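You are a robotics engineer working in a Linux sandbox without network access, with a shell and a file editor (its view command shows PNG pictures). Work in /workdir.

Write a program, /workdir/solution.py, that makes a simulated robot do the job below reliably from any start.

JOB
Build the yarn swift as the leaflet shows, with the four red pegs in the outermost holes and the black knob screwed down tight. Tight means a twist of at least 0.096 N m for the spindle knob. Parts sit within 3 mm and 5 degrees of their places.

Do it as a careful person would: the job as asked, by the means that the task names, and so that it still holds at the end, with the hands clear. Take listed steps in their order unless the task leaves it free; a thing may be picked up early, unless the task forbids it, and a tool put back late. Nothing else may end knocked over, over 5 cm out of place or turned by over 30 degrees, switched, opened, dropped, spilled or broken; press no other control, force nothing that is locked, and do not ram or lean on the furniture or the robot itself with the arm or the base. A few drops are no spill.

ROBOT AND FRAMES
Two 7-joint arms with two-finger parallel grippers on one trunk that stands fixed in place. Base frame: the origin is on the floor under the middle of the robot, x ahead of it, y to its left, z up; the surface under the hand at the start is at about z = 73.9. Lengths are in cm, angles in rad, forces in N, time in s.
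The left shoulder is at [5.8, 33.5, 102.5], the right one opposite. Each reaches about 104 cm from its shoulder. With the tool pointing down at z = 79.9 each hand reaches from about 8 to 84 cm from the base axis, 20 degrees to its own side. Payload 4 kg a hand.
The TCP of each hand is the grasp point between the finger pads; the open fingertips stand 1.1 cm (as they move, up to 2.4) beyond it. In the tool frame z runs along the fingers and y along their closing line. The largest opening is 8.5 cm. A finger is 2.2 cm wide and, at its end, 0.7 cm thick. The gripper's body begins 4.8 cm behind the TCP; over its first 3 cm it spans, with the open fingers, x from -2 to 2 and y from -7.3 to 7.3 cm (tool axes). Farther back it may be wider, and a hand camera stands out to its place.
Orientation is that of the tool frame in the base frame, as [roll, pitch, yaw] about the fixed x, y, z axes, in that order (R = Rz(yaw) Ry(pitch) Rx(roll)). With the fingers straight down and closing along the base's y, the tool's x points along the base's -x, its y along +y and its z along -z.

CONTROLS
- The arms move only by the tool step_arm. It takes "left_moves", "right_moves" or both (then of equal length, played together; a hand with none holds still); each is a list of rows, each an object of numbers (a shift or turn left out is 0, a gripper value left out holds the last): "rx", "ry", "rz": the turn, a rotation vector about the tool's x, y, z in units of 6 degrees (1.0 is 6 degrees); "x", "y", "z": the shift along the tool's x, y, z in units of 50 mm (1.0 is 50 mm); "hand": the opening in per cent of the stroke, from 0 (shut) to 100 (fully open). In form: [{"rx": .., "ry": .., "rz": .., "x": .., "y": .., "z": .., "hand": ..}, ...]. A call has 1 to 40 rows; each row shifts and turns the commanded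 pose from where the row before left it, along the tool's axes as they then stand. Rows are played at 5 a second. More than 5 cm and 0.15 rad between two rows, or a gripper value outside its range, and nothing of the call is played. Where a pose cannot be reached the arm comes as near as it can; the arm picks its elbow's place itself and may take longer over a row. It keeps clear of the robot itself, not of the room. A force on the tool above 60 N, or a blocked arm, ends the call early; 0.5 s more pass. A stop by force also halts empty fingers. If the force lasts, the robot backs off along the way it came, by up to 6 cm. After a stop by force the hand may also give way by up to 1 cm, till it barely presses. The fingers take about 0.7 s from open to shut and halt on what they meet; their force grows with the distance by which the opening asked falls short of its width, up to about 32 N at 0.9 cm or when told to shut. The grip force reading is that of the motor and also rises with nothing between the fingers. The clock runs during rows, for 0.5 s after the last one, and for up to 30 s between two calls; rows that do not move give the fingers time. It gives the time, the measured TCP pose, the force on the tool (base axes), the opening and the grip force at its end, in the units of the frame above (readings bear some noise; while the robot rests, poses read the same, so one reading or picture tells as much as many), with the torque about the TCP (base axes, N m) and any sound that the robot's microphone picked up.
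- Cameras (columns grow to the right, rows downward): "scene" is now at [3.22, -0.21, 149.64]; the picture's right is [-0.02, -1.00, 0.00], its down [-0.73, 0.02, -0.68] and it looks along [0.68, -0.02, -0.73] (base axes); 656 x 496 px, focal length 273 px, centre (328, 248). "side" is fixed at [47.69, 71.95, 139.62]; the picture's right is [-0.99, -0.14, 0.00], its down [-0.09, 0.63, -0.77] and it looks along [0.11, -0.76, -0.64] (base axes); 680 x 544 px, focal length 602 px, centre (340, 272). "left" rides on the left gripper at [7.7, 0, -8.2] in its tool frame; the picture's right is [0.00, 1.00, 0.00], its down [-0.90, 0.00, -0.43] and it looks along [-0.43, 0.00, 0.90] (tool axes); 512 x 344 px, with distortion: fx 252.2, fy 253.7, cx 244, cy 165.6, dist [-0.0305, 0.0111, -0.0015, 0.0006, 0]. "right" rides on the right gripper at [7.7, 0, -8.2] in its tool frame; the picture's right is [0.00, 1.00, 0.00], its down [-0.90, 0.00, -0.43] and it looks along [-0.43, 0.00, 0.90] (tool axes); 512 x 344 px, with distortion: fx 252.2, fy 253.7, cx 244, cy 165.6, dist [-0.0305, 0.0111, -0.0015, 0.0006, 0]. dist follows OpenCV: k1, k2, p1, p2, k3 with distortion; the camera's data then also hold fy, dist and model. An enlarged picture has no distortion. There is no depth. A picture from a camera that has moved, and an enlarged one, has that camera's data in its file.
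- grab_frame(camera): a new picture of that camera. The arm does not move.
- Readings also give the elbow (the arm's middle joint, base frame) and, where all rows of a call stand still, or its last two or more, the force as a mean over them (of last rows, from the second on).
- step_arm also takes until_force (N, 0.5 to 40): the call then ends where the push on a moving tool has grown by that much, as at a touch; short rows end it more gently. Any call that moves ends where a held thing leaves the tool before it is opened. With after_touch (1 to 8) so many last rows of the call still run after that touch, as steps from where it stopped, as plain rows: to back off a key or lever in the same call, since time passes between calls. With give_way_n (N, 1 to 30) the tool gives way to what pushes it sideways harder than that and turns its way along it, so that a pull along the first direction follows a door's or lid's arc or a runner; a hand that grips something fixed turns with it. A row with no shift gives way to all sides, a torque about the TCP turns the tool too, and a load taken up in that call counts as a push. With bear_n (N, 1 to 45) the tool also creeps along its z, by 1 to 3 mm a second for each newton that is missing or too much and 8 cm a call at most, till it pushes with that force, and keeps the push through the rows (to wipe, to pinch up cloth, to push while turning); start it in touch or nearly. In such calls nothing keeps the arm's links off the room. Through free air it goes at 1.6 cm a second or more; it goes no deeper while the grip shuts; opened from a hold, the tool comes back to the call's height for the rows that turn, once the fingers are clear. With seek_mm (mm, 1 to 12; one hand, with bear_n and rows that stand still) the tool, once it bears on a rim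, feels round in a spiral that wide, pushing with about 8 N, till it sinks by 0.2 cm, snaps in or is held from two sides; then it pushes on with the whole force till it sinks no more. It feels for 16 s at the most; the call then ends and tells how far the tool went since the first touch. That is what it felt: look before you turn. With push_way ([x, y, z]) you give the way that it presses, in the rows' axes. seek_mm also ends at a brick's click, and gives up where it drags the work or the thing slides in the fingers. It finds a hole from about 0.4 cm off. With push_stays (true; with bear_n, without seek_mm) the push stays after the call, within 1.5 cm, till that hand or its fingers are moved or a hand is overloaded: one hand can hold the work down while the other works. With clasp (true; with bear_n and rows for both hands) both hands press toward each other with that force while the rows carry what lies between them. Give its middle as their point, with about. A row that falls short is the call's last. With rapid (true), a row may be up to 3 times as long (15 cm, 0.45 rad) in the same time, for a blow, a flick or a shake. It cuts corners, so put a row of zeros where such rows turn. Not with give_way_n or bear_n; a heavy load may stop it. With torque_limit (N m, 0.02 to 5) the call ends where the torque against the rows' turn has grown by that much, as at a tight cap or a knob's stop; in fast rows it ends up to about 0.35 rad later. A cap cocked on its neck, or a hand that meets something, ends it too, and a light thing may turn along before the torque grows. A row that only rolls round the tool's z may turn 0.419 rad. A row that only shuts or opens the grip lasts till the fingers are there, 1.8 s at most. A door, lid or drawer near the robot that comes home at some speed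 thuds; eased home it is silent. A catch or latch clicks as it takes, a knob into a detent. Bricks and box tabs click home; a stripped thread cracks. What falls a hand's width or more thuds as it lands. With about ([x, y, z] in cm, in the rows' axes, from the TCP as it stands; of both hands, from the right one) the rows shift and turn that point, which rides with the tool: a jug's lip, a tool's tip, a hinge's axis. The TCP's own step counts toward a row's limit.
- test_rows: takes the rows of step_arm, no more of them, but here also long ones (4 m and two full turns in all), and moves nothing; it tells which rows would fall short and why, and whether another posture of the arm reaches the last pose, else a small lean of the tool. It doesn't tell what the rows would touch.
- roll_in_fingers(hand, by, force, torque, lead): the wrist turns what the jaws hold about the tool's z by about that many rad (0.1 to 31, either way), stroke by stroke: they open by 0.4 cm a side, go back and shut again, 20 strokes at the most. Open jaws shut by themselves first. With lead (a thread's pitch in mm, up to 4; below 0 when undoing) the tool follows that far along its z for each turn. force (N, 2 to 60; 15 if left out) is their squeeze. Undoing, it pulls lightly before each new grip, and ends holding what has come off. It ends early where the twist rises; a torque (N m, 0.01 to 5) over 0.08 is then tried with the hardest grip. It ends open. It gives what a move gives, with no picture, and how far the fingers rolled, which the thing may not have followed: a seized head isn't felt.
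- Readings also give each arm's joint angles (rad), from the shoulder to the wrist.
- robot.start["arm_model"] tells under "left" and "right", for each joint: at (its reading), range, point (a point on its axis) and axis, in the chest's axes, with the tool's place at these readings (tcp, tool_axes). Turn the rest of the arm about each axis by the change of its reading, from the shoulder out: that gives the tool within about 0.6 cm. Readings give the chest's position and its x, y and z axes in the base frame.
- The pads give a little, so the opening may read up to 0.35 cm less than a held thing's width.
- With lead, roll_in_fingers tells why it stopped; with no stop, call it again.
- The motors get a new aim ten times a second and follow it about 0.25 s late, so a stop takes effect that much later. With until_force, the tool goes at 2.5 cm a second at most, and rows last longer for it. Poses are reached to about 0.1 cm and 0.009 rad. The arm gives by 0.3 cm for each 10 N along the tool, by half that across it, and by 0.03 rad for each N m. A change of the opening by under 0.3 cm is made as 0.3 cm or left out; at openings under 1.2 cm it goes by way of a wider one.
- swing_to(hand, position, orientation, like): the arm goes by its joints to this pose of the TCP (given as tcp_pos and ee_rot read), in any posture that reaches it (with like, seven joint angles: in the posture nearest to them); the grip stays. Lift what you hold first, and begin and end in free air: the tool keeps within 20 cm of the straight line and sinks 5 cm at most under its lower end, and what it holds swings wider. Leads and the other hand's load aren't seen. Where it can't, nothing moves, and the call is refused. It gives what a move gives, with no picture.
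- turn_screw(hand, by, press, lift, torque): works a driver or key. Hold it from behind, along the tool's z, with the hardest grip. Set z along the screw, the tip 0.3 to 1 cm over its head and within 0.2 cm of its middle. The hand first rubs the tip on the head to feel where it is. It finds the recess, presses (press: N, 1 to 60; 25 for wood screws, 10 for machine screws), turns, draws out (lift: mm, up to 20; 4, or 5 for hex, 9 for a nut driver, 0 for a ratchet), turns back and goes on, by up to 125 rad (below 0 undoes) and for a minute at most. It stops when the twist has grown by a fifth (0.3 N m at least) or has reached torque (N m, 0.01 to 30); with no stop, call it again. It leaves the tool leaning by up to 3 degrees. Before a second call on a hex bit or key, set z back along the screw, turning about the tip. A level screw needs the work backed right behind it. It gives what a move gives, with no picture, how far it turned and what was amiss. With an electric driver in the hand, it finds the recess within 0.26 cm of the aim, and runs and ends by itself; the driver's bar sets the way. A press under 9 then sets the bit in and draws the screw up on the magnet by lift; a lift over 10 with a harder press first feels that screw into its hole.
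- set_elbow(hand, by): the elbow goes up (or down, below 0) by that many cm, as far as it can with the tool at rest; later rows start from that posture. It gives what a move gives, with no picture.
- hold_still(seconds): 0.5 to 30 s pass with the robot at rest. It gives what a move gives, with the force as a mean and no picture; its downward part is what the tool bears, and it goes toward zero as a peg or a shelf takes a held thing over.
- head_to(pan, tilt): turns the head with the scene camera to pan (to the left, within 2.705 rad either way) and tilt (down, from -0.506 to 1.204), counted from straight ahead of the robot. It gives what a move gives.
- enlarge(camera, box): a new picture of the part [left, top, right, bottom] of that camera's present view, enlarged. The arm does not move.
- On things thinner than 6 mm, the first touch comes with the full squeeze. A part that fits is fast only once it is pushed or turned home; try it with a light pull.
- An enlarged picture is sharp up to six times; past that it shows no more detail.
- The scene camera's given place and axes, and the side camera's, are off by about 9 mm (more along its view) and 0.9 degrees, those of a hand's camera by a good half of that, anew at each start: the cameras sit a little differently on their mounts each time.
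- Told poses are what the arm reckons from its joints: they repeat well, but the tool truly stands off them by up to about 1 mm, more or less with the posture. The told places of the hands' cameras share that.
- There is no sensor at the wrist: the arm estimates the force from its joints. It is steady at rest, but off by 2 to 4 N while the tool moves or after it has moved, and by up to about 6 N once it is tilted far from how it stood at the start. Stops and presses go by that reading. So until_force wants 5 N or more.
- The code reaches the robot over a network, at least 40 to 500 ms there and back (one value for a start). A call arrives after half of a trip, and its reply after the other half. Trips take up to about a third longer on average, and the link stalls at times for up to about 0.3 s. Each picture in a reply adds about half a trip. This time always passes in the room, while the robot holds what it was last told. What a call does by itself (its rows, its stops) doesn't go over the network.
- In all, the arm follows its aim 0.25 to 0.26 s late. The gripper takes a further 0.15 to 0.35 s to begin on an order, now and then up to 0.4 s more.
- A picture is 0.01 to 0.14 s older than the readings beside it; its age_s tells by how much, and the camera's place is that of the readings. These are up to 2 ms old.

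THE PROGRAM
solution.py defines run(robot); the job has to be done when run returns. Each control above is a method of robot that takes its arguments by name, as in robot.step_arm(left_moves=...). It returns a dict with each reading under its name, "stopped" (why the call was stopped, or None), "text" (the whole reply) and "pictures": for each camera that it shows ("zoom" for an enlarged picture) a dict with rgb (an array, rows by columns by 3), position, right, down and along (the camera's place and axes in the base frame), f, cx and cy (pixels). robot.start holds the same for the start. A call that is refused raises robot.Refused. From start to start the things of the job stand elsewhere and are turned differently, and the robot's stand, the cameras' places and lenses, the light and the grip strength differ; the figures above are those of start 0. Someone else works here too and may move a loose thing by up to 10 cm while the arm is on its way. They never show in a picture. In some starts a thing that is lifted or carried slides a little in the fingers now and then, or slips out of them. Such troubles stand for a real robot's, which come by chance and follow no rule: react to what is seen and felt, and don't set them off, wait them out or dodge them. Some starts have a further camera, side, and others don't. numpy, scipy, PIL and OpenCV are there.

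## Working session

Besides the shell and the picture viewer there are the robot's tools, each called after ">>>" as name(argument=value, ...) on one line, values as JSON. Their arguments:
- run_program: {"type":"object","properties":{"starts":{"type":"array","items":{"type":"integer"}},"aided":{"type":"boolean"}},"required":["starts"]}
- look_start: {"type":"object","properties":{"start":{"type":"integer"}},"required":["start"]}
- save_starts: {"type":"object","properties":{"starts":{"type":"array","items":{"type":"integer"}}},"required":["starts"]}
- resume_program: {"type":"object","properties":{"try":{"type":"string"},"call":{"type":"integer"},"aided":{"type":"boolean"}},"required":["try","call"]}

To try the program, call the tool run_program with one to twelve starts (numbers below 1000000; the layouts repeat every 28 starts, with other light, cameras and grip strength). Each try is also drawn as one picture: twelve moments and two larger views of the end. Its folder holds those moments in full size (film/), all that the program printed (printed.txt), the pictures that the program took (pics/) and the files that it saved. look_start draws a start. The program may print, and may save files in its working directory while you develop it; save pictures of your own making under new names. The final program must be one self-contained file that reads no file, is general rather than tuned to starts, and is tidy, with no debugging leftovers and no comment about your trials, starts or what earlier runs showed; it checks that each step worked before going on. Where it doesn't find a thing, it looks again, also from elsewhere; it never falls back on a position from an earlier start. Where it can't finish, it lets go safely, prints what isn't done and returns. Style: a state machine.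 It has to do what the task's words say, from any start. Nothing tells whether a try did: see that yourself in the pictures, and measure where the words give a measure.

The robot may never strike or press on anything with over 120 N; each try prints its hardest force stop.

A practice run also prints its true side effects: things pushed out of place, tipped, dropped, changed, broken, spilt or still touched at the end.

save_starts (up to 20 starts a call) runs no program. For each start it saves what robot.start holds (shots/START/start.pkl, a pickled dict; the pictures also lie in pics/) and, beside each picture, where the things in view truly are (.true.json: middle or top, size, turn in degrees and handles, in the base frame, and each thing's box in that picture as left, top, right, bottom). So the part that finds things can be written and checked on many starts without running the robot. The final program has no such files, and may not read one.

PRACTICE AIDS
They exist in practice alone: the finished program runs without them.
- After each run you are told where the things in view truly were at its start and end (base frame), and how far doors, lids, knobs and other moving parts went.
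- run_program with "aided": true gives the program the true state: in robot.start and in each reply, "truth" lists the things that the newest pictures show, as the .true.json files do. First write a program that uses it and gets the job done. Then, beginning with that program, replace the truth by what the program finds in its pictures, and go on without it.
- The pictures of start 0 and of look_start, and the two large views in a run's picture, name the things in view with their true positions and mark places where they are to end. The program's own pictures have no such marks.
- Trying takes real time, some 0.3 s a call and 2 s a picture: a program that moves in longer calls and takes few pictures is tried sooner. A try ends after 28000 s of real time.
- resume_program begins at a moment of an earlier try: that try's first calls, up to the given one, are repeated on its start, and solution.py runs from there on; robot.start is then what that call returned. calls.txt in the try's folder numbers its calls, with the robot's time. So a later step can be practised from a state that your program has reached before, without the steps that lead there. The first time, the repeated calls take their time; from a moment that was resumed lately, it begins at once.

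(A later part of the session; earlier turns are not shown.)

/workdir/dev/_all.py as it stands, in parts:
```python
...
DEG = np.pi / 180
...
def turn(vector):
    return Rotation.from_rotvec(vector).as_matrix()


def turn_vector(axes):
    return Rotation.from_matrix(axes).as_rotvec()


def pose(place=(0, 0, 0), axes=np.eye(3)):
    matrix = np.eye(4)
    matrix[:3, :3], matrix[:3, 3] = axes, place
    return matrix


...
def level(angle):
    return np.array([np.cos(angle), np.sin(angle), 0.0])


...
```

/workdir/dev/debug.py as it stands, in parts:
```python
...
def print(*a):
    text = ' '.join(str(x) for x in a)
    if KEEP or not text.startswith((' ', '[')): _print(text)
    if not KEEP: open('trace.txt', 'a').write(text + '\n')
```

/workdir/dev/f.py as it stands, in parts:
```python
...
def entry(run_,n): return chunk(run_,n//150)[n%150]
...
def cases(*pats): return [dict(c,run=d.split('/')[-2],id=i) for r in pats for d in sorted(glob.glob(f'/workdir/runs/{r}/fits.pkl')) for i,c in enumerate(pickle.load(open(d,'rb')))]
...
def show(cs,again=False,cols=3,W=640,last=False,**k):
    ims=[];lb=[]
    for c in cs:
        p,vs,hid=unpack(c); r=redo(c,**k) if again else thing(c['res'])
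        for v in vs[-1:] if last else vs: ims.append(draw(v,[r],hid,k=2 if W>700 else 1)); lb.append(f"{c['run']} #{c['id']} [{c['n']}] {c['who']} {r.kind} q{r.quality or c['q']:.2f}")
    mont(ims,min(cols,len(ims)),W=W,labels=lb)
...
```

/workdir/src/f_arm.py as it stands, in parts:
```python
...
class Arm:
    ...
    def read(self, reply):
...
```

```bash
cd /workdir && awk '/FETCH peg [34]/{f=1} f' runs/021_start9/trace.txt | grep -v -E "sight|grasp|confirm|CHOOSE|find_cross|identify" | cut -c1-150 | head -190
```

```text
[675] t=1081.5 FETCH peg 3 left
[687] t=1102.5 LINE_UP peg 3 left
   placing [84.45 34.57 82.82] h-21 l-22
   [696] #306 __init__ r dark q0.93 moved [ 0.03  0.22 -0.05] err [ 0.01  0.21 -0.  ] tilt 0.4/0 dyaw 0.2
   watcher 67 cm, -0 deg
   [698] #307 measure l peg q0.81 moved [0.06 0.04 0.03] err [ 0.01  0.07 -0.04] tilt 0.6/0
   [698] #308 measure l dark q0.97 moved [ 0.05 -0.12 -0.04] err [ 0.06  0.08 -0.04] tilt 0.4/0 dyaw 0.2
   [700] #310 way [ 0.07  0.   -1.24] tcpz 85.14 mouthz 79.17 tip -0.4 q[0.92 0.91]
   [702] #312 way [-0.06  0.   -0.64] tcpz 84.54 mouthz 79.17 tip -0.3 q[0.92 0.78]
[702] t=1121.9 INSERT peg 3 left
   [704] #314 way [-0.04 -0.03 -0.47] tcpz 84.37 mouthz 79.16 tip -0.0 q[0.92 0.8 ]
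   [706] #316 way [ 0.05  0.04 -0.25] tcpz 84.12 mouthz 79.16 tip -0.1 q[0.9  0.79]
   [708] #318 way [-0.05 -0.03 -0.25] tcpz 84.14 mouthz 79.16 tip -0.1 q[0.92 0.78]
   [710] #320 follow r peg q0.72 moved [-0.01  0.01  0.01] err [0.03 0.08 0.02] tilt 0.4/0
   [710] #320 way [ 0.04  0.   -0.24] tcpz 84.12 mouthz 79.16 tip -0.1 q[0.9  0.72]
   [712] #322 way [-0.06 -0.02 -0.03] tcpz 83.96 mouthz 79.16 tip -0.1 q[0.93 0.82]
   [714] #324 way [ 0.04 -0.01 -0.02] tcpz 83.89 mouthz 79.16 tip -0.1 q[0.92 0.81]
   [716] #326 way [0.05 0.   0.18] tcpz 83.7 mouthz 79.16 tip -0.0 q[0.92 0.82]
   [718] #328 way [0.05 0.01 0.39] tcpz 83.49 mouthz 79.16 tip -0.1 q[0.91 0.87]
   [720] #330 way [0.04 0.   0.61] tcpz 83.31 mouthz 79.16 tip -0.1 q[0.9 0.9]
   [722] #332 way [0.03 0.01 0.79] tcpz 83.09 mouthz 79.16 tip -0.1 q[0.9  0.85]
   [724] #334 way [0.03 0.01 0.99] tcpz 82.92 mouthz 79.15 tip -0.1 q[0.93 0.91]
   [726] #336 way [0.02 0.02 1.17] tcpz 82.7 mouthz 79.14 tip -0.1 q[0.93 0.92]
   [728] #338 way [ 0.01 -0.02  1.2 ] tcpz 82.59 mouthz 79.07 tip -0.1 q[0.91 0.88]
[729] t=1148.5 VERIFY peg 3 left
   [733] #339 __init__ r dark q0.92 moved [ 0.05  0.25 -0.07] err [-0.06  0.24 -0.01] tilt 0.4/0 dyaw -0.0
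   watcher 67 cm, -0 deg
   [734] #340 height_over_seat r peg q0.95 moved [0.02 0.05 0.05] err [0.02 0.11 0.08] tilt 0.4/0
   => height over seat 0.05
[734] t=1150.4 SURVEY peg 3 left
[745] t=1163.2 FETCH peg 4 left
[757] t=1184.5 LINE_UP peg 4 left
   placing [51.17 15.44 82.73] h2 l-15
   [764] #349 __init__ r dark q0.92 moved [ 0.25  0.35 -0.06] err [ 0.14  0.34 -0.  ] tilt 0.8/0 dyaw -0.3
   watcher 46 cm, 10 deg
   [766] #350 measure l peg q0.63 moved [-0.08  0.04 -0.02] err [ 0.04  0.04 -0.04] tilt 0.8/0
   [766] #351 measure l dark q0.94 moved [-0.03 -0.41  0.02] err [ 0.1  -0.07  0.02] tilt 0.8/0 dyaw -0.0
   [768] #353 way [ 0.    0.04 -1.27] tcpz 85.19 mouthz 79.16 tip -0.1 q[0.95 1.  ]
   [770] #355 way [ 0.03 -0.02 -0.57] tcpz 84.51 mouthz 79.16 tip -0.2 q[0.94 0.95]
[770] t=1202.4 INSERT peg 4 left
   [772] #357 way [ 0.03  0.01 -0.38] tcpz 84.3 mouthz 79.16 tip -0.1 q[0.93 0.91]
   [774] #359 way [ 0.05 -0.03 -0.2 ] tcpz 84.1 mouthz 79.15 tip 0.0 q[0.93 0.84]
   [776] #361 way [ 0.05 -0.02 -0.2 ] tcpz 84.1 mouthz 79.15 tip 0.0 q[0.93 0.87]
   [778] #363 way [-0.08  0.03 -0.2 ] tcpz 84.1 mouthz 79.15 tip -0.1 q[0.93 0.82]
   [780] #365 way [ 0.05 -0.03 -0.2 ] tcpz 84.1 mouthz 79.15 tip 0.2 q[0.92 0.83]
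   [782] #367 way [ 0.05 -0.03 -0.19] tcpz 84.1 mouthz 79.15 tip 0.1 q[0.93 0.86]
   [784] #369 way [-0.11  0.01 -0.19] tcpz 84.1 mouthz 79.15 tip -0.4 q[0.91 0.84]
   [786] #371 way [ 0.01  0.05 -0.2 ] tcpz 84.11 mouthz 79.15 tip -0.2 q[0.93 0.86]
   [788] #373 way [0.02 0.05 0.  ] tcpz 83.91 mouthz 79.14 tip -0.3 q[0.92 0.98]
   [790] #375 way [ 0.05 -0.06  0.01] tcpz 83.89 mouthz 79.14 tip 0.0 q[0.94 1.  ]
   [792] #377 way [-0.07 -0.    0.  ] tcpz 83.9 mouthz 79.14 tip -0.2 q[0.93 0.94]
   [794] #379 way [ 0.02 -0.01  0.  ] tcpz 83.9 mouthz 79.14 tip -0.3 q[0.92 0.98]
   [796] #381 way [ 0.02 -0.    0.05] tcpz 83.69 mouthz 78.98 tip -0.4 q[0.93 0.98]
[797] t=1232.4 LINE_UP peg 4 left
   placing [51.16 15.44 82.74] h2 l-15
   [803] #382 __init__ r dark q0.95 moved [ 0.26  0.23 -0.05] err [0.15 0.21 0.01] tilt 0.7/0 dyaw -0.7
   watcher 38 cm, 20 deg
   [805] #383 measure l peg q0.69 moved [-0.07  0.07  0.08] err [ 0.08 -0.01  0.05] tilt 0.4/1
   [805] #384 measure l dark q0.94 moved [-0.04 -0.23  0.02] err [ 0.11 -0.01  0.03] tilt 0.7/0 dyaw -0.0
   [807] #386 way [ 0.03 -0.03 -1.17] tcpz 85.09 mouthz 79.14 tip 0.0 q[0.96 0.89]
   [809] #388 way [-0.01 -0.03 -0.62] tcpz 84.55 mouthz 79.13 tip -0.8 q[0.96 0.94]
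[809] t=1244.0 INSERT peg 4 left
   [811] #390 way [-0.02  0.02 -0.45] tcpz 84.3 mouthz 79.14 tip -1.2 q[0.96 0.83]
   [813] #392 way [ 0.03  0.03 -0.19] tcpz 84.09 mouthz 79.13 tip -0.7 q[0.96 0.85]
   [815] #394 way [0.03 0.   0.01] tcpz 83.88 mouthz 79.13 tip -0.9 q[0.97 0.97]
   [817] #396 way [0.03 0.02 0.07] tcpz 83.69 mouthz 78.98 tip -0.8 q[0.96 1.  ]
   [819] #398 way [-0.05 -0.05  0.82] tcpz 83.48 mouthz 79.53 tip -0.3 q[0.96 0.94]
   [821] #400 way [-0.04 -0.03  0.72] tcpz 83.29 mouthz 79.23 tip -0.3 q[0.96 0.96]
[822] t=1262.1 LINE_UP peg 4 left
   placing [51.18 15.37 82.77] h2 l-15
   [827] #401 __init__ r dark q0.94 moved [ 0.23  0.2  -0.04] err [0.22 0.19 0.01] tilt 0.8/1 dyaw -0.7
   watcher 38 cm, 20 deg
   [829] #402 measure l peg q0.63 moved [-0.04 -0.02 -0.02] err [-0.03  0.01 -0.09] tilt 0.6/0
   [829] #403 measure l dark q0.94 moved [-0.   -0.25  0.03] err [ 0.21 -0.06  0.04] tilt 0.8/1 dyaw -0.1
   [831] #405 way [ 0.07 -0.02 -1.27] tcpz 85.37 mouthz 79.34 tip -0.3 q[0.96 0.93]
   [833] #407 way [-0.02 -0.02 -0.59] tcpz 84.67 mouthz 79.34 tip -0.7 q[0.96 0.84]
[833] t=1271.6 INSERT peg 4 left
   [835] #409 way [-0.02 -0.04 -0.42] tcpz 84.46 mouthz 79.34 tip -1.1 q[0.96 0.79]
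   [837] #411 way [-0.05  0.08 -0.18] tcpz 84.24 mouthz 79.34 tip -0.8 q[0.96 0.85]
   [839] #413 way [ 0.08  0.01 -0.18] tcpz 84.25 mouthz 79.34 tip -1.0 q[0.95 0.84]
   [841] #415 way [ 0.01 -0.04 -0.18] tcpz 84.29 mouthz 79.34 tip -0.6 q[0.95 0.83]
   [843] #417 way [-0.02  0.03  0.02] tcpz 84.08 mouthz 79.33 tip -0.6 q[0.96 0.94]
   [845] #419 way [ 0.   -0.03  0.07] tcpz 83.86 mouthz 79.18 tip -0.6 q[0.97 0.94]
   [847] #421 way [-0.01 -0.01  0.77] tcpz 83.7 mouthz 79.69 tip -0.1 q[0.95 0.9 ]
   [849] #423 way [-0.01  0.02  0.83] tcpz 83.48 mouthz 79.55 tip -0.2 q[0.97 0.91]
   [851] #425 way [-0.02  0.05  0.84] tcpz 83.29 mouthz 79.35 tip -0.1 q[0.96 1.  ]
insert: the peg 4 does not go in
[852] t=1296.2 RECOVER peg 4 left
[855] t=1304.2 SET_DOWN peg 4 left spot [65.74 11.34 73.77] axis [0. 0. 1.]
   placing [65.75 11.3  78.55] h0 l-15
[863] t=1314.1 SURVEY peg 4 left spot [65.74 11.34 73.77] axis [0. 0. 1.]
[872] t=1320.9 FETCH peg 4 left
[880] t=1342.3 LINE_UP peg 4 right
   placing [51.03 15.61 82.79] h-7 l-15
   [889] #434 __init__ l dark q0.88 moved [ 0.14 -0.07  0.12] err [ 0.13 -0.08  0.08] tilt 3.9/4 dyaw 0.3
   watcher 38 cm, -10 deg
   [891] #435 measure r peg q0.80 moved [-0.02  0.    0.07] err [-0.04  0.    0.02] tilt 0.3/1
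   [891] #436 measure r dark q0.94 moved [-0.06  0.05  0.02] err [ 0.08 -0.03  0.09] tilt 3.9/4 dyaw -0.1
   [893] #438 way [-0.01 -0.01 -1.22] tcpz 86.64 mouthz 80.67 tip -0.2 q[0.95 0.86]
   [895] #440 way [ 0.03  0.02 -0.65] tcpz 86.05 mouthz 80.67 tip 0.5 q[0.95 0.93]
[895] t=1361.9 INSERT peg 4 right
   [897] #442 way [ 0.04  0.01 -0.4 ] tcpz 85.82 mouthz 80.67 tip 0.5 q[0.94 0.91]
   [899] #444 way [ 0.05  0.01 -0.22] tcpz 85.64 mouthz 80.67 tip 0.6 q[0.95 0.77]
   [901] #446 way [-0.02 -0.08 -0.04] tcpz 85.42 mouthz 80.65 tip 0.2 q[0.95 0.83]
   [903] #448 way [-0.02  0.05 -0.07] tcpz 85.48 mouthz 80.65 tip 0.1 q[0.94 0.85]
   [905] #450 way [-0.03  0.05 -0.06] tcpz 85.47 mouthz 80.66 tip -0.0 q[0.93 0.87]
   [907] #452 way [-0.   -0.09 -0.04] tcpz 85.45 mouthz 80.66 tip -0.4 q[0.95 0.89]
   [909] #454 way [ 0.03 -0.02  0.01] tcpz 85.41 mouthz 80.66 tip 0.3 q[0.94 0.83]
   [911] #456 way [ 0.07  0.   -0.02] tcpz 85.21 mouthz 80.45 tip 0.4 q[0.96 0.87]
   [913] #458 way [-0.01  0.07 -0.03] tcpz 85.23 mouthz 80.45 tip 0.2 q[0.95 0.91]
   [915] #460 way [-0.03 -0.01 -0.05] tcpz 85.25 mouthz 80.45 tip -0.3 q[0.96 0.82]
   [917] #462 way [-0.02 -0.01  0.15] tcpz 85.05 mouthz 80.45 tip -0.3 q[0.96 0.95]
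   [919] #464 way [-0.02 -0.04  0.35] tcpz 84.85 mouthz 80.45 tip -0.3 q[0.94 0.95]
   [921] #466 way [-0.02 -0.05  0.56] tcpz 84.66 mouthz 80.45 tip -0.2 q[0.96 0.95]
   [923] #468 way [-0.02 -0.1   0.56] tcpz 84.44 mouthz 80.25 tip -0.4 q[0.96 0.99]
   [925] #470 way [ 0.01 -0.08  0.6 ] tcpz 84.23 mouthz 80.08 tip -0.1 q[0.96 0.99]
   [927] #472 way [ 0.01 -0.08  0.6 ] tcpz 84.03 mouthz 79.88 tip -0.0 q[0.97 0.98]
   [929] #474 way [ 0.01 -0.12  0.61] tcpz 83.82 mouthz 79.68 tip -0.1 q[0.95 0.98]
   [931] #476 way [ 0.02 -0.1   0.59] tcpz 83.62 mouthz 79.45 tip -0.0 q[0.95 0.97]
   [933] #478 way [ 0.02 -0.13  0.6 ] tcpz 83.52 mouthz 79.35 tip 0.1 q[0.97 0.93]
   [935] #480 way [ 0.04 -0.17  0.76] tcpz 83.27 mouthz 79.25 tip 0.2 q[0.95 0.94]
[936] t=1408.7 LINE_UP peg 4 right
   placing [50.94 15.58 82.76] h-7 l-15
   [941] #481 __init__ l dark q0.93 moved [ 0.22 -0.01  0.02] err [ 0.11 -0.02  0.08] tilt 0.2/0 dyaw 0.3
   watcher 38 cm, -10 deg
   [943] #482 measure r peg q0.76 moved [-0.07 -0.01  0.08] err [-0.06 -0.02  0.  ] tilt 0.4/0
   [943] #483 measure r dark q0.95 moved [-0.08  0.07  0.04] err [0.02 0.05 0.12] tilt 0.2/0 dyaw 0.0
   [945] #485 way [-0.01  0.02 -1.15] tcpz 85.12 mouthz 79.27 tip 0.2 q[0.94 0.97]
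   [947] #487 way [ 0.01 -0.   -0.61] tcpz 84.63 mouthz 79.27 tip 0.1 q[0.97 0.93]
[947] t=1418.2 INSERT peg 4 right
   [949] #489 way [ 0.01  0.   -0.41] tcpz 84.41 mouthz 79.27 tip 0.1 q[0.98 0.96]
   [951] #491 way [ 0.01  0.01 -0.22] tcpz 84.22 mouthz 79.27 tip -0.1 q[0.97 0.81]
   [953] #493 way [ 0.01  0.   -0.02] tcpz 84.02 mouthz 79.27 tip -0.3 q[0.96 0.88]
   [955] #495 way [-0.   -0.04  0.2 ] tcpz 83.82 mouthz 79.27 tip -0.5 q[0.94 0.9 ]
   [957] #497 way [ 0.   -0.01  0.38] tcpz 83.62 mouthz 79.28 tip -0.8 q[0.96 0.97]
   [959] #499 way [ 0.   -0.05  0.58] tcpz 83.43 mouthz 79.27 tip -0.6 q[0.97 0.99]
   [961] #501 follow l peg q0.00 moved [0. 0. 0.] err [-0.03  0.05 -0.01] tilt 0.7/0
insert: the peg is not seen clearly
[961] t=1431.5 RECOVER peg 4 right
[964] t=1439.8 SET_DOWN peg 4 right spot [65.74 11.34 73.77] axis [0. 0. 1.]
   placing [65.68 11.26 78.51] h3 l-15
   [966] step_arm t=1441.5  ['heard: thud, thud'] [51.15, 15.6, 85.2] [2.7, -0.1, -1.9] 1.64
[973] t=1451.2 SURVEY peg 4 right spot [65.74 11.34 73.77] axis [0. 0. 1.]
[1001] t=1480.0 FETCH peg 1 right
[1012] t=1497.1 LINE_UP peg 1 left
   placing [77.32  8.24 82.82] h19 l-15
   [1021] #577 __init__ r pale q0.96 moved [0.03 0.22 0.05] err [0.02 0.11 0.  ] tilt 0.1/0 dyaw 0.4
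   watcher 38 cm, -10 deg
   [1023] #578 measure l peg q0.72 moved [-0.05  0.01  0.32] err [-0.07  0.02 -0.14] tilt 0.5/1
   [1023] #579 measure l pale q1.00 moved [ 0.1  -0.12 -0.03] err [ 0.13 -0.02 -0.02] tilt 0.1/0 dyaw 0.3
   [1025] #581 way [ 0.17  0.04 -1.31] tcpz 85.0 mouthz 79.28 tip 0.2 q[0.96 0.86]
   [1027] #583 way [-0.04 -0.04 -0.63] tcpz 84.3 mouthz 79.28 tip -1.0 q[0.96 0.94]
[1027] t=1516.2 INSERT peg 1 left
   [1029] #585 way [-0.04 -0.06 -0.44] tcpz 84.1 mouthz 79.28 tip -1.1 q[0.97 0.95]
   [1031] #587 way [ 0.02  0.07 -0.22] tcpz 83.85 mouthz 79.27 tip -0.9 q[0.96 0.77]
   [1033] #589 follow r peg q0.72 moved [0.   0.   0.02] err [ 0.03 -0.07  0.06] tilt 0.8/1
   [1033] #589 way [ 0.03 -0.06 -0.27] tcpz 83.88 mouthz 79.28 tip -0.8 q[0.96 0.72]
   [1035] #591 follow r peg q0.74 moved [0.01 0.   0.01] err [ 0.03 -0.07  0.05] tilt 0.9/1
   [1035] #591 way [ 0.02 -0.06 -0.26] tcpz 83.86 mouthz 79.28 tip -0.9 q[0.96 0.74]
   [1037] #593 follow r peg q0.75 moved [-0.02  0.   -0.02] err [ 0.03 -0.05  0.05] tilt 0.7/1
   [1037] #593 way [ 0.03  0.06 -0.25] tcpz 83.87 mouthz 79.28 tip -0.7 q[0.95 0.75]
   [1039] #595 way [-0.01  0.08 -0.29] tcpz 83.83 mouthz 79.28 tip -0.9 q[0.96 0.92]
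   [1041] #597 follow r peg q0.74 moved [-0.06  0.   -0.08] err [0.06 0.02 0.06] tilt 1.0/1
   [1041] #597 way [-0.05 -0.07 -0.27] tcpz 83.88 mouthz 79.27 tip -1.0 q[0.96 0.74]
   [1043] #599 follow r peg q0.71 moved [0.   0.   0.02] err [0.05 0.02 0.07] tilt 0.8/1
   [1043] #599 way [ 0.05  0.03 -0.27] tcpz 83.86 mouthz 79.28 tip -0.8 q[0.96 0.71]
   [1045] #601 way [-0.05  0.01 -0.28] tcpz 83.86 mouthz 79.28 tip -1.0 q[0.96 0.76]
   [1047] #603 way [-0.05  0.01 -0.29] tcpz 83.86 mouthz 79.27 tip -1.0 q[0.96 0.77]
   [1049] #605 way [ 0.06 -0.05 -0.28] tcpz 83.88 mouthz 79.27 tip -0.7 q[0.96 0.76]
   [1051] #607 way [ 0.06  0.04 -0.28] tcpz 83.9 mouthz 79.28 tip -0.6 q[0.95 0.78]
   [1053] #609 follow r peg q0.73 moved [-0.    0.   -0.01] err [0.07 0.04 0.05] tilt 1.0/1
   [1053] #609 way [-0.05  0.05 -0.26] tcpz 83.89 mouthz 79.28 tip -1.0 q[0.96 0.73]
   [1055] #611 follow r peg q0.72 moved [0.02 0.   0.02] err [0.07 0.04 0.04] tilt 1.0/1
   [1055] #611 way [-0.05 -0.05 -0.25] tcpz 83.86 mouthz 79.27 tip -1.0 q[0.97 0.72]
   [1057] #613 way [ 0.02  0.01 -0.3 ] tcpz 83.92 mouthz 79.28 tip -0.8 q[0.95 0.75]
   [1059] #615 way [ 0.02  0.03 -0.01] tcpz 83.67 mouthz 79.27 tip -0.9 q[0.96 0.89]
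   [1061] #617 way [ 0.   -0.07  0.2 ] tcpz 83.44 mouthz 79.26 tip -0.9 q[0.96 0.9 ]
   [1063] #619 way [ 0.01 -0.05  0.42] tcpz 83.25 mouthz 79.28 tip -0.6 q[0.97 0.87]
   [1065] #621 way [ 0.02 -0.03  0.61] tcpz 83.08 mouthz 79.29 tip -0.2 q[0.97 0.9 ]
   [1067] #623 way [ 0.02 -0.05  0.8 ] tcpz 82.87 mouthz 79.27 tip -0.2 q[0.97 0.92]
[1068] t=1560.8 LINE_UP peg 1 left
   placing [77.27  8.19 82.37] h19 l-15
   [1073] #624 __init__ r pale q0.95 moved [0.05 0.23 0.05] err [0.03 0.12 0.  ] tilt 0.1/0 dyaw 0.5
   watcher 38 cm, -10 deg
   [1075] #625 measure l peg q0.71 moved [-0.04 -0.02 -0.15] err [-0.08  0.01 -0.16] tilt 0.4/1
   [1075] #626 measure l pale q1.00 moved [ 0.09 -0.18 -0.06] err [ 0.12 -0.07 -0.06] tilt 0.1/0 dyaw 0.4
   [1077] #628 way [ 0.01  0.02 -1.35] tcpz 85.04 mouthz 79.25 tip -0.4 q[0.96 0.9 ]
   [1079] #630 way [ 0.05 -0.03 -0.59] tcpz 84.26 mouthz 79.25 tip -0.2 q[0.97 0.96]
[1079] t=1570.5 INSERT peg 1 left
   [1081] #632 way [ 0.05 -0.04 -0.39] tcpz 84.07 mouthz 79.24 tip -0.0 q[0.96 0.94]
```

```bash
cd /workdir && cat > /tmp/d.py <<'E'
exec(open('/workdir/dev/f.py').read()); np.set_printoptions(precision=3,sign=' ',floatmode='fixed')
run_,a,b,side=sys.argv[1],int(sys.argv[2]),int(sys.argv[3]),sys.argv[4]
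T=lambda q:pose(q[side+'_tcp_pos'],Rotation.from_euler('xyz',q[side+'_ee_rot']).as_matrix())
cmd=None
for n in range(a,b):
    name,kw,q=entry(run_,n)
    if name!='step_arm' or side+'_moves' not in kw: continue
    M=T(q); J=np.array(q[side+'_joint angles'])
    if cmd is None: cmd=M0=M; last=M; J0=J; continue
    c0=cmd
    for r in kw[side+'_moves']: cmd=cmd@pose([5*r.get(k,0) for k in 'xyz'],turn([6*DEG*r.get('r'+k,0) for k in 'xyz']))
    print(n,'cmd',(cmd-c0)[:3,3],'meas',(M-last)[:3,3].round(2),'m-c',(M-cmd)[:3,3].round(2),'rot c',(1e3*turn_vector(cmd[:3,:3]@M0[:3,:3].T)).round().astype(int),'m',(1e3*turn_vector(M[:3,:3]@M0[:3,:3].T)).round().astype(int),'dJ',(1e3*(J-J0)).round().astype(int)); last=M; J0=J
E
python3 /tmp/d.py 021_start9 1026 1068 left | sed 's/0\]/]/g'; python3 /tmp/d.py 021_start9 769 797 left
```

```text
1028 cmd [ 0.032  0.031 -0.20] meas [ 0.010 -0.010 -0.20] m-c [-0.020 -0.040  0.00] rot c [ 3  0  ] m [ 0  0  ] dJ [ 0  2  0  2  0 -6  ]
1030 cmd [ 0.031  0.040 -0.20] meas [ 0.050  0.080 -0.25] m-c [-0.000 -0.000 -0.05] rot c [ 5  0  ] m [ 11   0   1] dJ [ 3  7  5 -5  6  2 -4]
1032 cmd [-0.014 -0.052  0.00] meas [ 0.000 -0.100  0.03] m-c [ 0.010 -0.050 -0.02] rot c [-3  0  ] m [ 2  0  1] dJ [-3 -4 -5  5 -6 -5  4]
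1034 cmd [-0.018  0.044 -0.00] meas [ 0.000  0.000 -0.02] m-c [ 0.030 -0.090 -0.04] rot c [-3  0  ] m [ 2  0  1] dJ [ 0  0  0  0  0  0  ]
1036 cmd [-0.016  0.043 -0.00] meas [ 0.010  0.120  0.01] m-c [ 0.060 -0.020 -0.03] rot c [-3  0  ] m [ 2  0  1] dJ [-2 -2  0  2  0 -2  1]
1038 cmd [-0.021 -0.042  0.00] meas [-0.120  0.020 -0.04] m-c [-0.040  0.050 -0.07] rot c [-2  0  ] m [ 2  0  1] dJ [ 2 -3  0  9  0 -5  ]
1040 cmd [ 0.008 -0.055  0.00] meas [ 0.030 -0.150  0.05] m-c [-0.020 -0.050 -0.02] rot c [-2  0  ] m [ 2  0  1] dJ [ 1  3  0 -7  0  5 -3]
1042 cmd [ 0.039  0.050 -0.00] meas [ 0.090  0.100 -0.02] m-c [ 0.030  0.000 -0.04] rot c [-1  0  ] m [ 2  0  1] dJ [-3  2  0 -4  0  2  2]
1044 cmd [-0.038 -0.021  0.00] meas [-0.070 -0.020  0.00] m-c [-0.000  0.000 -0.04] rot c [-1  0  ] m [ 2  0  1] dJ [ 2 -3  0  7  0 -4  ]
1046 cmd [ 0.038 -0.007  0.00] meas [ 0.000  0.000  0.00] m-c [-0.040  0.010 -0.04] rot c [-1  0  ] m [ 2  0  1] dJ [ 0  0  0  0  0  0  ]
1048 cmd [ 0.035 -0.007  0.00] meas [ 0.080 -0.060  0.02] m-c [ 0.010 -0.040 -0.02] rot c [ 0  0  ] m [ 2  0  1] dJ [  0   5   0 -10   0   6  -2]
1050 cmd [-0.043  0.036 -0.00] meas [ 0.000  0.090  0.02] m-c [ 0.050  0.010 -0.00] rot c [ 0  0  ] m [ 2  0  1] dJ [-2 -2 -2  1  0 -2  2]
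1052 cmd [-0.046 -0.028  0.00] meas [-0.080  0.010 -0.01] m-c [ 0.020  0.050 -0.01] rot c [ 1  0  ] m [ 2  0  1] dJ [ 2 -3  0  9  0 -4  ]
1054 cmd [ 0.034 -0.036  0.00] meas [-0.020 -0.100 -0.03] m-c [-0.040 -0.020 -0.04] rot c [ 1  0  ] m [ 2  0  1] dJ [ 1  1  2 -3  0  2 -2]
1056 cmd [ 0.034  0.033 -0.00] meas [ 0.080  0.060  0.06] m-c [ 0.010  0.010  0.02] rot c [ 1  0  ] m [ 2  0  1] dJ [-1  0 -2 -2  0  2  2]
1058 cmd [-0.015 -0.009 -0.20] meas [-0.010  0.020 -0.25] m-c [ 0.010  0.040 -0.03] rot c [ 2  0  ] m [ 2  0  1] dJ [ 0  2  0  2  0 -5  ]
1060 cmd [-0.014 -0.022 -0.20] meas [-0.010 -0.110 -0.23] m-c [ 0.020 -0.050 -0.06] rot c [ 2  0  ] m [ 2  0  1] dJ [ 0  4  0  1  0 -4  ]
1062 cmd [ 0.000  0.000 -0.20] meas [ 0.020  0.030 -0.19] m-c [ 0.040 -0.020 -0.05] rot c [ 3  0  ] m [ 2  0  1] dJ [ 0  1  0  2  0 -3  ]
1064 cmd [ 0.000  0.000 -0.20] meas [-0.010  0.020 -0.17] m-c [ 0.030  0.000 -0.02] rot c [ 3  0  ] m [ 2  0  1] dJ [ 0  2  0  2  0 -4  ]
1066 cmd [ 0.000  0.000 -0.20] meas [ 0.020 -0.020 -0.21] m-c [ 0.050 -0.020 -0.03] rot c [ 3  0  ] m [ 2  0  1] dJ [ 0  2 -1  3  0 -5  ]
771 cmd [-0.012  0.019 -0.200] meas [ 0.010  0.030 -0.210] m-c [ 0.020  0.010 -0.010] rot c [-1  0  0] m [ 0  0  0] dJ [-1  3 -2  2  0 -7  2]
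773 cmd [-0.021  0.003 -0.200] meas [-0.010 -0.020 -0.200] m-c [ 0.030 -0.010 -0.010] rot c [-1  0  0] m [ 0  0  0] dJ [ 0  4 -2  2 -2 -5  0]
775 cmd [-0.024  0.028 -0.000] meas [ 0.000  0.000  0.000] m-c [ 0.060 -0.040 -0.010] rot c [-2  1  0] m [ 0  0  0] dJ [ 0  0  0  0  0  0  0]
777 cmd [-0.025  0.027 -0.000] meas [-0.060  0.090  0.000] m-c [ 0.020  0.020 -0.010] rot c [-2  1  0] m [ 0  0  0] dJ [-2 -2  0  3  0 -2  1]
779 cmd [ 0.048 -0.043  0.000] meas [ 0.060 -0.090  0.000] m-c [ 0.030 -0.020 -0.010] rot c [-3  1  0] m [ 0  0  0] dJ [ 2  4  0 -3  0  2 -1]
781 cmd [-0.025  0.035 -0.000] meas [ 0.000  0.000  0.000] m-c [ 0.060 -0.060 -0.010] rot c [-3  1  0] m [ 0  0  0] dJ [ 0  0  0  0  0  0  0]
783 cmd [-0.026  0.032 -0.000] meas [-0.080  0.140  0.000] m-c [ 0.010  0.050 -0.010] rot c [-4  1  0] m [-10  10   0] dJ [-23  -2 -15  -2  -9   7  15]
785 cmd [ 0.072 -0.031  0.000] meas [ 0.090 -0.090  0.010] m-c [ 0.020 -0.010 -0.000] rot c [ 8 -3  0] m [ 9  1 -2] dJ [ 35   2  28   0  18  -2 -24]
787 cmd [-0.019 -0.028 -0.200] meas [ 0.020  0.040 -0.200] m-c [ 0.060  0.060 -0.000] rot c [ 0  0  0] m [ 0  0 -2] dJ [-18   3 -16   3  -9 -12  12]
789 cmd [-0.024 -0.029  0.000] meas [-0.030 -0.110 -0.020] m-c [ 0.060 -0.020 -0.020] rot c [-1  0  0] m [ 0  0 -2] dJ [ 4  0  2  0  0  2 -2]
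791 cmd [-0.022  0.050 -0.000] meas [-0.080  0.090  0.010] m-c [-0.000  0.020 -0.010] rot c [-1  0  0] m [ 0  0 -2] dJ [-2 -2 -2  4  0 -4  2]
793 cmd [ 0.050 -0.014 -0.000] meas [ 0.080 -0.020  0.000] m-c [ 0.030  0.010 -0.010] rot c [-2  1  0] m [ 0  0 -2] dJ [-2  2  0 -4  0  2  0]
795 cmd [-0.011  0.008 -0.200] meas [ 0.000  0.000 -0.210] m-c [ 0.040  0.000 -0.020] rot c [-2  1  0] m [ 0  0 -2] dJ [-1  4 -2  2  0 -5  2]
```

```bash
cd /workdir && python3 dev/f.py 021_start9 383 384 396 589 501 350 l
```

```text
(no output)
```

View /workdir/dev/m.png

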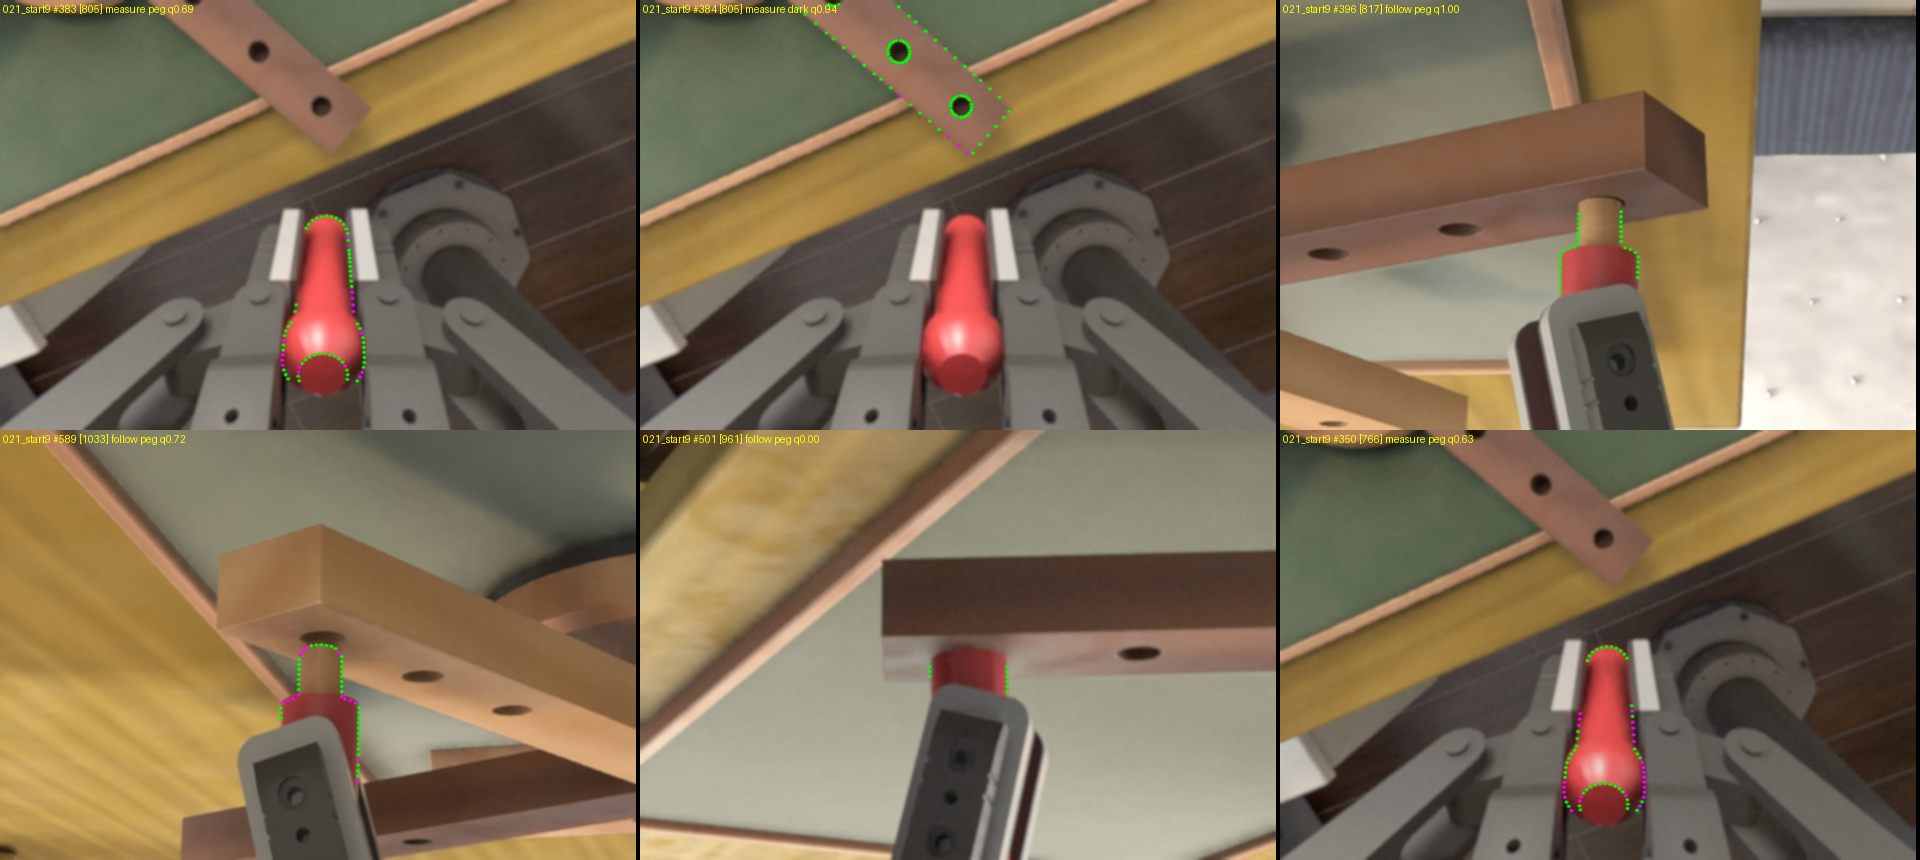

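```bash
cd /workdir
grep -B16 "is not seated" runs/021_start0/trace.txt | head -36 | cut -c1-160; grep -B9 "dark is not seated" runs/021_start9/trace.txt | cut -c1-160; grep -B7 "not seen clearly" runs/021_start3/trace.txt | cut -c1-160;  grep -B4 "line_up: the peg" runs/021_start9/trace.txt | cut -c1-160; head -12 runs/021_start9/trace.txt | cut -c1-200
```

```text
   [162] #71 measure l foot q0.99 moved [-0.29 -0.1   0.15] err [-0.07  0.01  0.09] tilt 0.3/0
   [164] #72 way [-0.    0.01 -1.29] tcpz 85.77 mouthz 81.58 tip 0.1 q[0.93]
   [166] #73 way [-0.01  0.01 -0.64] tcpz 85.12 mouthz 81.58 tip 0.3 q[0.93]
[166] t=223.2 INSERT pale left
   [168] #74 way [-0.02 -0.04 -0.42] tcpz 84.88 mouthz 81.58 tip 0.3 q[0.94]
   [170] #75 way [ 0.   -0.01 -0.22] tcpz 84.7 mouthz 81.58 tip 0.3 q[0.93]
   [172] #76 way [-0.04 -0.    0.01] tcpz 84.46 mouthz 81.58 tip -0.1 q[0.91]
   [174] #77 way [-0.03  0.02  0.14] tcpz 84.37 mouthz 81.58 tip 0.1 q[0.94]
   [176] #78 way [-0.03  0.02  0.41] tcpz 84.1 mouthz 81.58 tip 0.1 q[0.93]
   [178] #79 way [-0.02  0.06  0.57] tcpz 83.96 mouthz 81.58 tip 0.1 q[0.93]
   [179] step_arm t=235.2 stopped in row 4 (left hand): the force on the tool changed by as much as was asked; the c [] [59.71, 12.52, 83.06] [-3.3, -0.2, 0.2] 
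[181] t=238.7 VERIFY pale left
   [186] #80 __init__ r foot q0.84 moved [ 0.15  0.02 -0.05] err [0.06 0.09 0.04] tilt 0.3/0
   watcher 53 cm, -20 deg
   [187] #81 height_over_seat r pale q0.99 moved [ 0.4   0.2  -0.19] err [ 0.46  0.29 -0.2 ] tilt 0.3/0 dyaw -0.1
   => height over seat inf
verify: the pale is not seated
--
   [219] #92 measure l pale q0.99 moved [ 0.03  0.02 -0.04] err [0.   0.09 0.04] tilt 0.5/0 dyaw 0.2
   [219] #93 measure l foot q0.98 moved [-0.29 -0.09  0.14] err [-0.07  0.01  0.09] tilt 0.3/0
   [221] #94 way [ 0.01  0.03 -1.3 ] tcpz 85.52 mouthz 81.58 tip -0.4 q[0.94]
   [223] #95 way [-0.02  0.01 -0.56] tcpz 84.76 mouthz 81.58 tip 0.1 q[0.94]
[223] t=293.4 INSERT pale left
   [225] #96 way [-0.03  0.03 -0.41] tcpz 84.6 mouthz 81.58 tip 0.1 q[0.91]
   [227] #97 way [ 0.01 -0.02 -0.17] tcpz 84.39 mouthz 81.58 tip 0.2 q[0.95]
   [229] #98 way [-0.02 -0.03  0.01] tcpz 84.21 mouthz 81.58 tip -0.1 q[0.92]
   [231] #99 way [0.03 0.05 0.25] tcpz 83.93 mouthz 81.58 tip -0.1 q[0.93]
   [233] #100 way [0.03 0.06 0.45] tcpz 83.77 mouthz 81.58 tip 0.3 q[0.95]
   [235] #101 way [0.05 0.07 0.53] tcpz 83.68 mouthz 81.58 tip 0.3 q[0.94]
[237] t=307.8 VERIFY pale left
   [242] #102 __init__ r foot q0.84 moved [ 0.15  0.01 -0.04] err [0.06 0.08 0.04] tilt 0.3/0
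   watcher 53 cm, -20 deg
   [243] #103 height_over_seat r pale q0.99 moved [ 0.35  0.21 -0.21] err [ 0.42  0.38 -0.21] tilt 0.4/0 dyaw -0.1
   => height over seat inf
verify: the pale is not seated
--
   [271] #115 way [0.01 0.01 0.53] tcpz 81.96 mouthz 79.83 tip 0.1 q[0.94]
   [272] step_arm t=364.1 stopped in row 5 (left hand): the force on the tool changed by as much as was asked; the c [] [65.34, 22.75, 81.11] [-1.8, 0.2, -2.8] 
   [273] step_arm t=365.4 stopped in row 3 (left hand): the force on the tool changed by as much as was asked; the c [] [65.37, 22.75, 81.12] [-0.6, -0.1, -0.4]
   [274] step_arm t=366.7 stopped in row 3 (left hand): the force on the tool changed by as much as was asked; the c [] [65.34, 22.74, 81.1] [-1.0, 1.6, -1.3] 3
[275] t=368.0 VERIFY dark left
   [280] #116 __init__ r foot q0.80 moved [-0.12  0.12  0.06] err [-0.04  0.13  0.02] tilt 0.3/0
   watcher 38 cm, -40 deg
   [281] #117 height_over_seat r dark q0.99 moved [-0.25  0.3  -0.24] err [-0.28  0.53 -0.17] tilt 1.0/0 dyaw -0.2
   => height over seat inf
verify: the dark is not seated
[62] t=91.9 LINE_UP collar right
   placing [63.03 -1.2  79.55] h-29 l0
   [70] #36 __init__ l foot q0.91 moved [-0.28 -0.06  0.44] err [ 0.02 -0.15  0.03] tilt 0.0/0
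   watcher 38 cm, -1 deg
   [72] #37 measure r collar q0.88 moved [0.01 0.   0.1 ] err [-0.01 -0.06  0.08] tilt 0.2/0
   [72] #38 measure r foot q0.96 moved [-0.02  0.06  0.03] err [ 0.   -0.09  0.06] tilt 0.0/0
   [74] #39 follow l collar q0.60 moved [ 0.07 -0.   -0.  ] err [ 0.06 -0.05  0.03] tilt 0.3/0
line_up: the collar is not seen clearly
   [590] #254 __init__ r pale q0.97 moved [0.05 0.04 0.03] err [-0.06  0.02 -0.02] tilt 0.3/0 dyaw -0.1
   watcher 38 cm, -0 deg
   [592] #255 measure l peg q0.59 moved [-0.12 -0.06 -0.21] err [-0.03  0.03 -0.12] tilt 0.8/0
   [592] #256 measure l peg q0.59 moved [-0.14 -0.06 -0.26] err [-0.05  0.03 -0.16] tilt 1.0/0
line_up: the peg is not seen clearly
[0] t=0 CALIBRATE foot left
calibrate: the tray is not in sight
[6] t=15.8 RECOVER foot left
[7] t=18.3 CALIBRATE foot left
   [10] #1 fit_whole_bar s pale q0.72 moved [ 0.05  0.   -0.03] err [-1.01 -3.71  1.75] tilt 0.6/0 dyaw 0.7
   [10] #2 fit_whole_bar s pale q0.74 moved [ 0.    0.03 -0.05] err [-1.58  3.94  1.73] tilt 0.6/0 dyaw 0.7
   [11] #4 fit_whole_bar s dark q0.75 moved [0.01 0.   0.03] err [-0.9  -3.41  2.18] tilt 0.2/0 dyaw 0.3
   [11] #5 fit_whole_bar s dark q0.73 moved [-0.05 -0.01  0.01] err [-1.47  4.2   2.16] tilt 0.3/0 dyaw 0.3
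   [14] #7 fit_whole_bar l pale q0.62 moved [-0.07  0.01 -0.01] err [ 0.44 -3.73 -0.2 ] tilt 0.1/0 dyaw -0.4
   [14] #8 fit_whole_bar l pale q0.64 moved [ 0.07  0.01 -0.01] err [-0.04  3.89 -0.2 ] tilt 0.1/0 dyaw -0.4
   => q1.00 scale 1.009 err [ 0.19  0.1  -0.47] [-0.02 -0.12  0.19] [(1.01, array([ 0.09, -0.05, -0.  ]))]
   [34] #15 fit_whole_bar r dark q0.66 moved [-0.04 -0.01 -0.01] err [ 0.27 -3.85  0.71] tilt 0.3/0 dyaw -0.2
```

```bash
cd /workdir && cat > /tmp/c.py <<'E'
exec(open('/workdir/dev/f.py').read())
C=cases('021_*'); D={(int(c['run'].split('start')[1]),c['id']):c for c in C}
show([D[k] for k in [(0,80),(0,81),(9,117),(3,39),(9,255),(9,116)]],last=True)
import collections
Q=collections.defaultdict(list)
for c in C: Q[c['who'],c['part'][0]].append(c['q'])
for k,v in sorted(Q.items()):
    if k[0] not in('identify','fit_whole_bar'): print(k,len(v),np.sort(v)[:5],'%.2f'%np.median(v))
E
python3 /tmp/c.py
```

```text
('__init__', 'dark') 20 [0.85 0.88 0.88 0.88 0.88] 0.92
('__init__', 'foot') 43 [0.69 0.75 0.79 0.79 0.79] 0.85
('__init__', 'pale') 24 [0.92 0.94 0.94 0.95 0.95] 0.97
('calibrate_arm', 'dark') 17 [0.98 0.99 0.99 0.99 0.99] 0.99
('calibrate_arm', 'pale') 17 [0.92 0.96 0.97 0.98 0.99] 1.00
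('confirm', 'collar') 4 [0.83 0.85 0.89 0.9 ] 0.87
('confirm', 'dark') 19 [0.93 0.97 0.97 0.98 0.98] 0.99
('confirm', 'foot') 63 [0.77 0.86 0.87 0.93 0.94] 0.97
('confirm', 'knob') 19 [0.86 0.86 0.86 0.88 0.88] 0.92
('confirm', 'pale') 14 [0.93 0.94 0.94 0.96 0.96] 0.96
('confirm', 'peg') 252 [0. 0. 0. 0. 0.] 0.88
('find_cross', 'pale') 55 [0.24 0.46 0.94 0.97 0.98] 0.99
('follow', 'collar') 35 [0.6  0.9  0.91 0.92 0.92] 0.95
('follow', 'dark') 232 [0.87 0.9  0.9  0.9  0.9 ] 0.95
('follow', 'knob') 34 [0.8  0.84 0.85 0.85 0.86] 0.91
('follow', 'pale') 226 [0.84 0.86 0.86 0.88 0.91] 0.97
('follow', 'peg') 370 [0.   0.   0.71 0.71 0.72] 0.92
('height_over_seat', 'collar') 4 [0.9  0.92 0.95 0.99] 0.94
('height_over_seat', 'dark') 5 [0.97 0.97 0.98 0.99 0.99] 0.98
('height_over_seat', 'knob') 8 [0.89 0.9  0.91 0.91 0.91] 0.91
('height_over_seat', 'pale') 6 [0.96 0.98 0.98 0.99 0.99] 0.98
('height_over_seat', 'peg') 17 [0.27 0.8  0.86 0.92 0.92] 0.95
('measure', 'collar') 5 [0.84 0.84 0.88 0.88 0.91] 0.88
('measure', 'dark') 18 [0.85 0.89 0.9  0.9  0.91] 0.94
('measure', 'foot') 20 [0.94 0.96 0.97 0.97 0.98] 1.00
('measure', 'knob') 4 [0.83 0.84 0.87 0.87] 0.85
('measure', 'pale') 19 [0.89 0.93 0.97 0.99 0.99] 1.00
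('measure', 'peg') 28 [0.59 0.59 0.63 0.63 0.69] 0.77
('sight', 'collar') 11 [0.   0.92 0.92 0.92 0.93] 0.93
('sight', 'dark') 6 [0.92 0.94 0.98 0.99 0.99] 0.98
('sight', 'foot') 4 [0.98 0.99 1.   1.  ] 0.99
('sight', 'knob') 7 [0.84 0.85 0.87 0.88 0.88] 0.88
('sight', 'pale') 6 [0.95 0.98 0.99 0.99 1.  ] 0.99
('sight', 'peg') 39 [0.71 0.72 0.76 0.78 0.78] 0.90
('tighten', 'foot') 4 [0.76 0.99 1.   1.  ] 1.00
```

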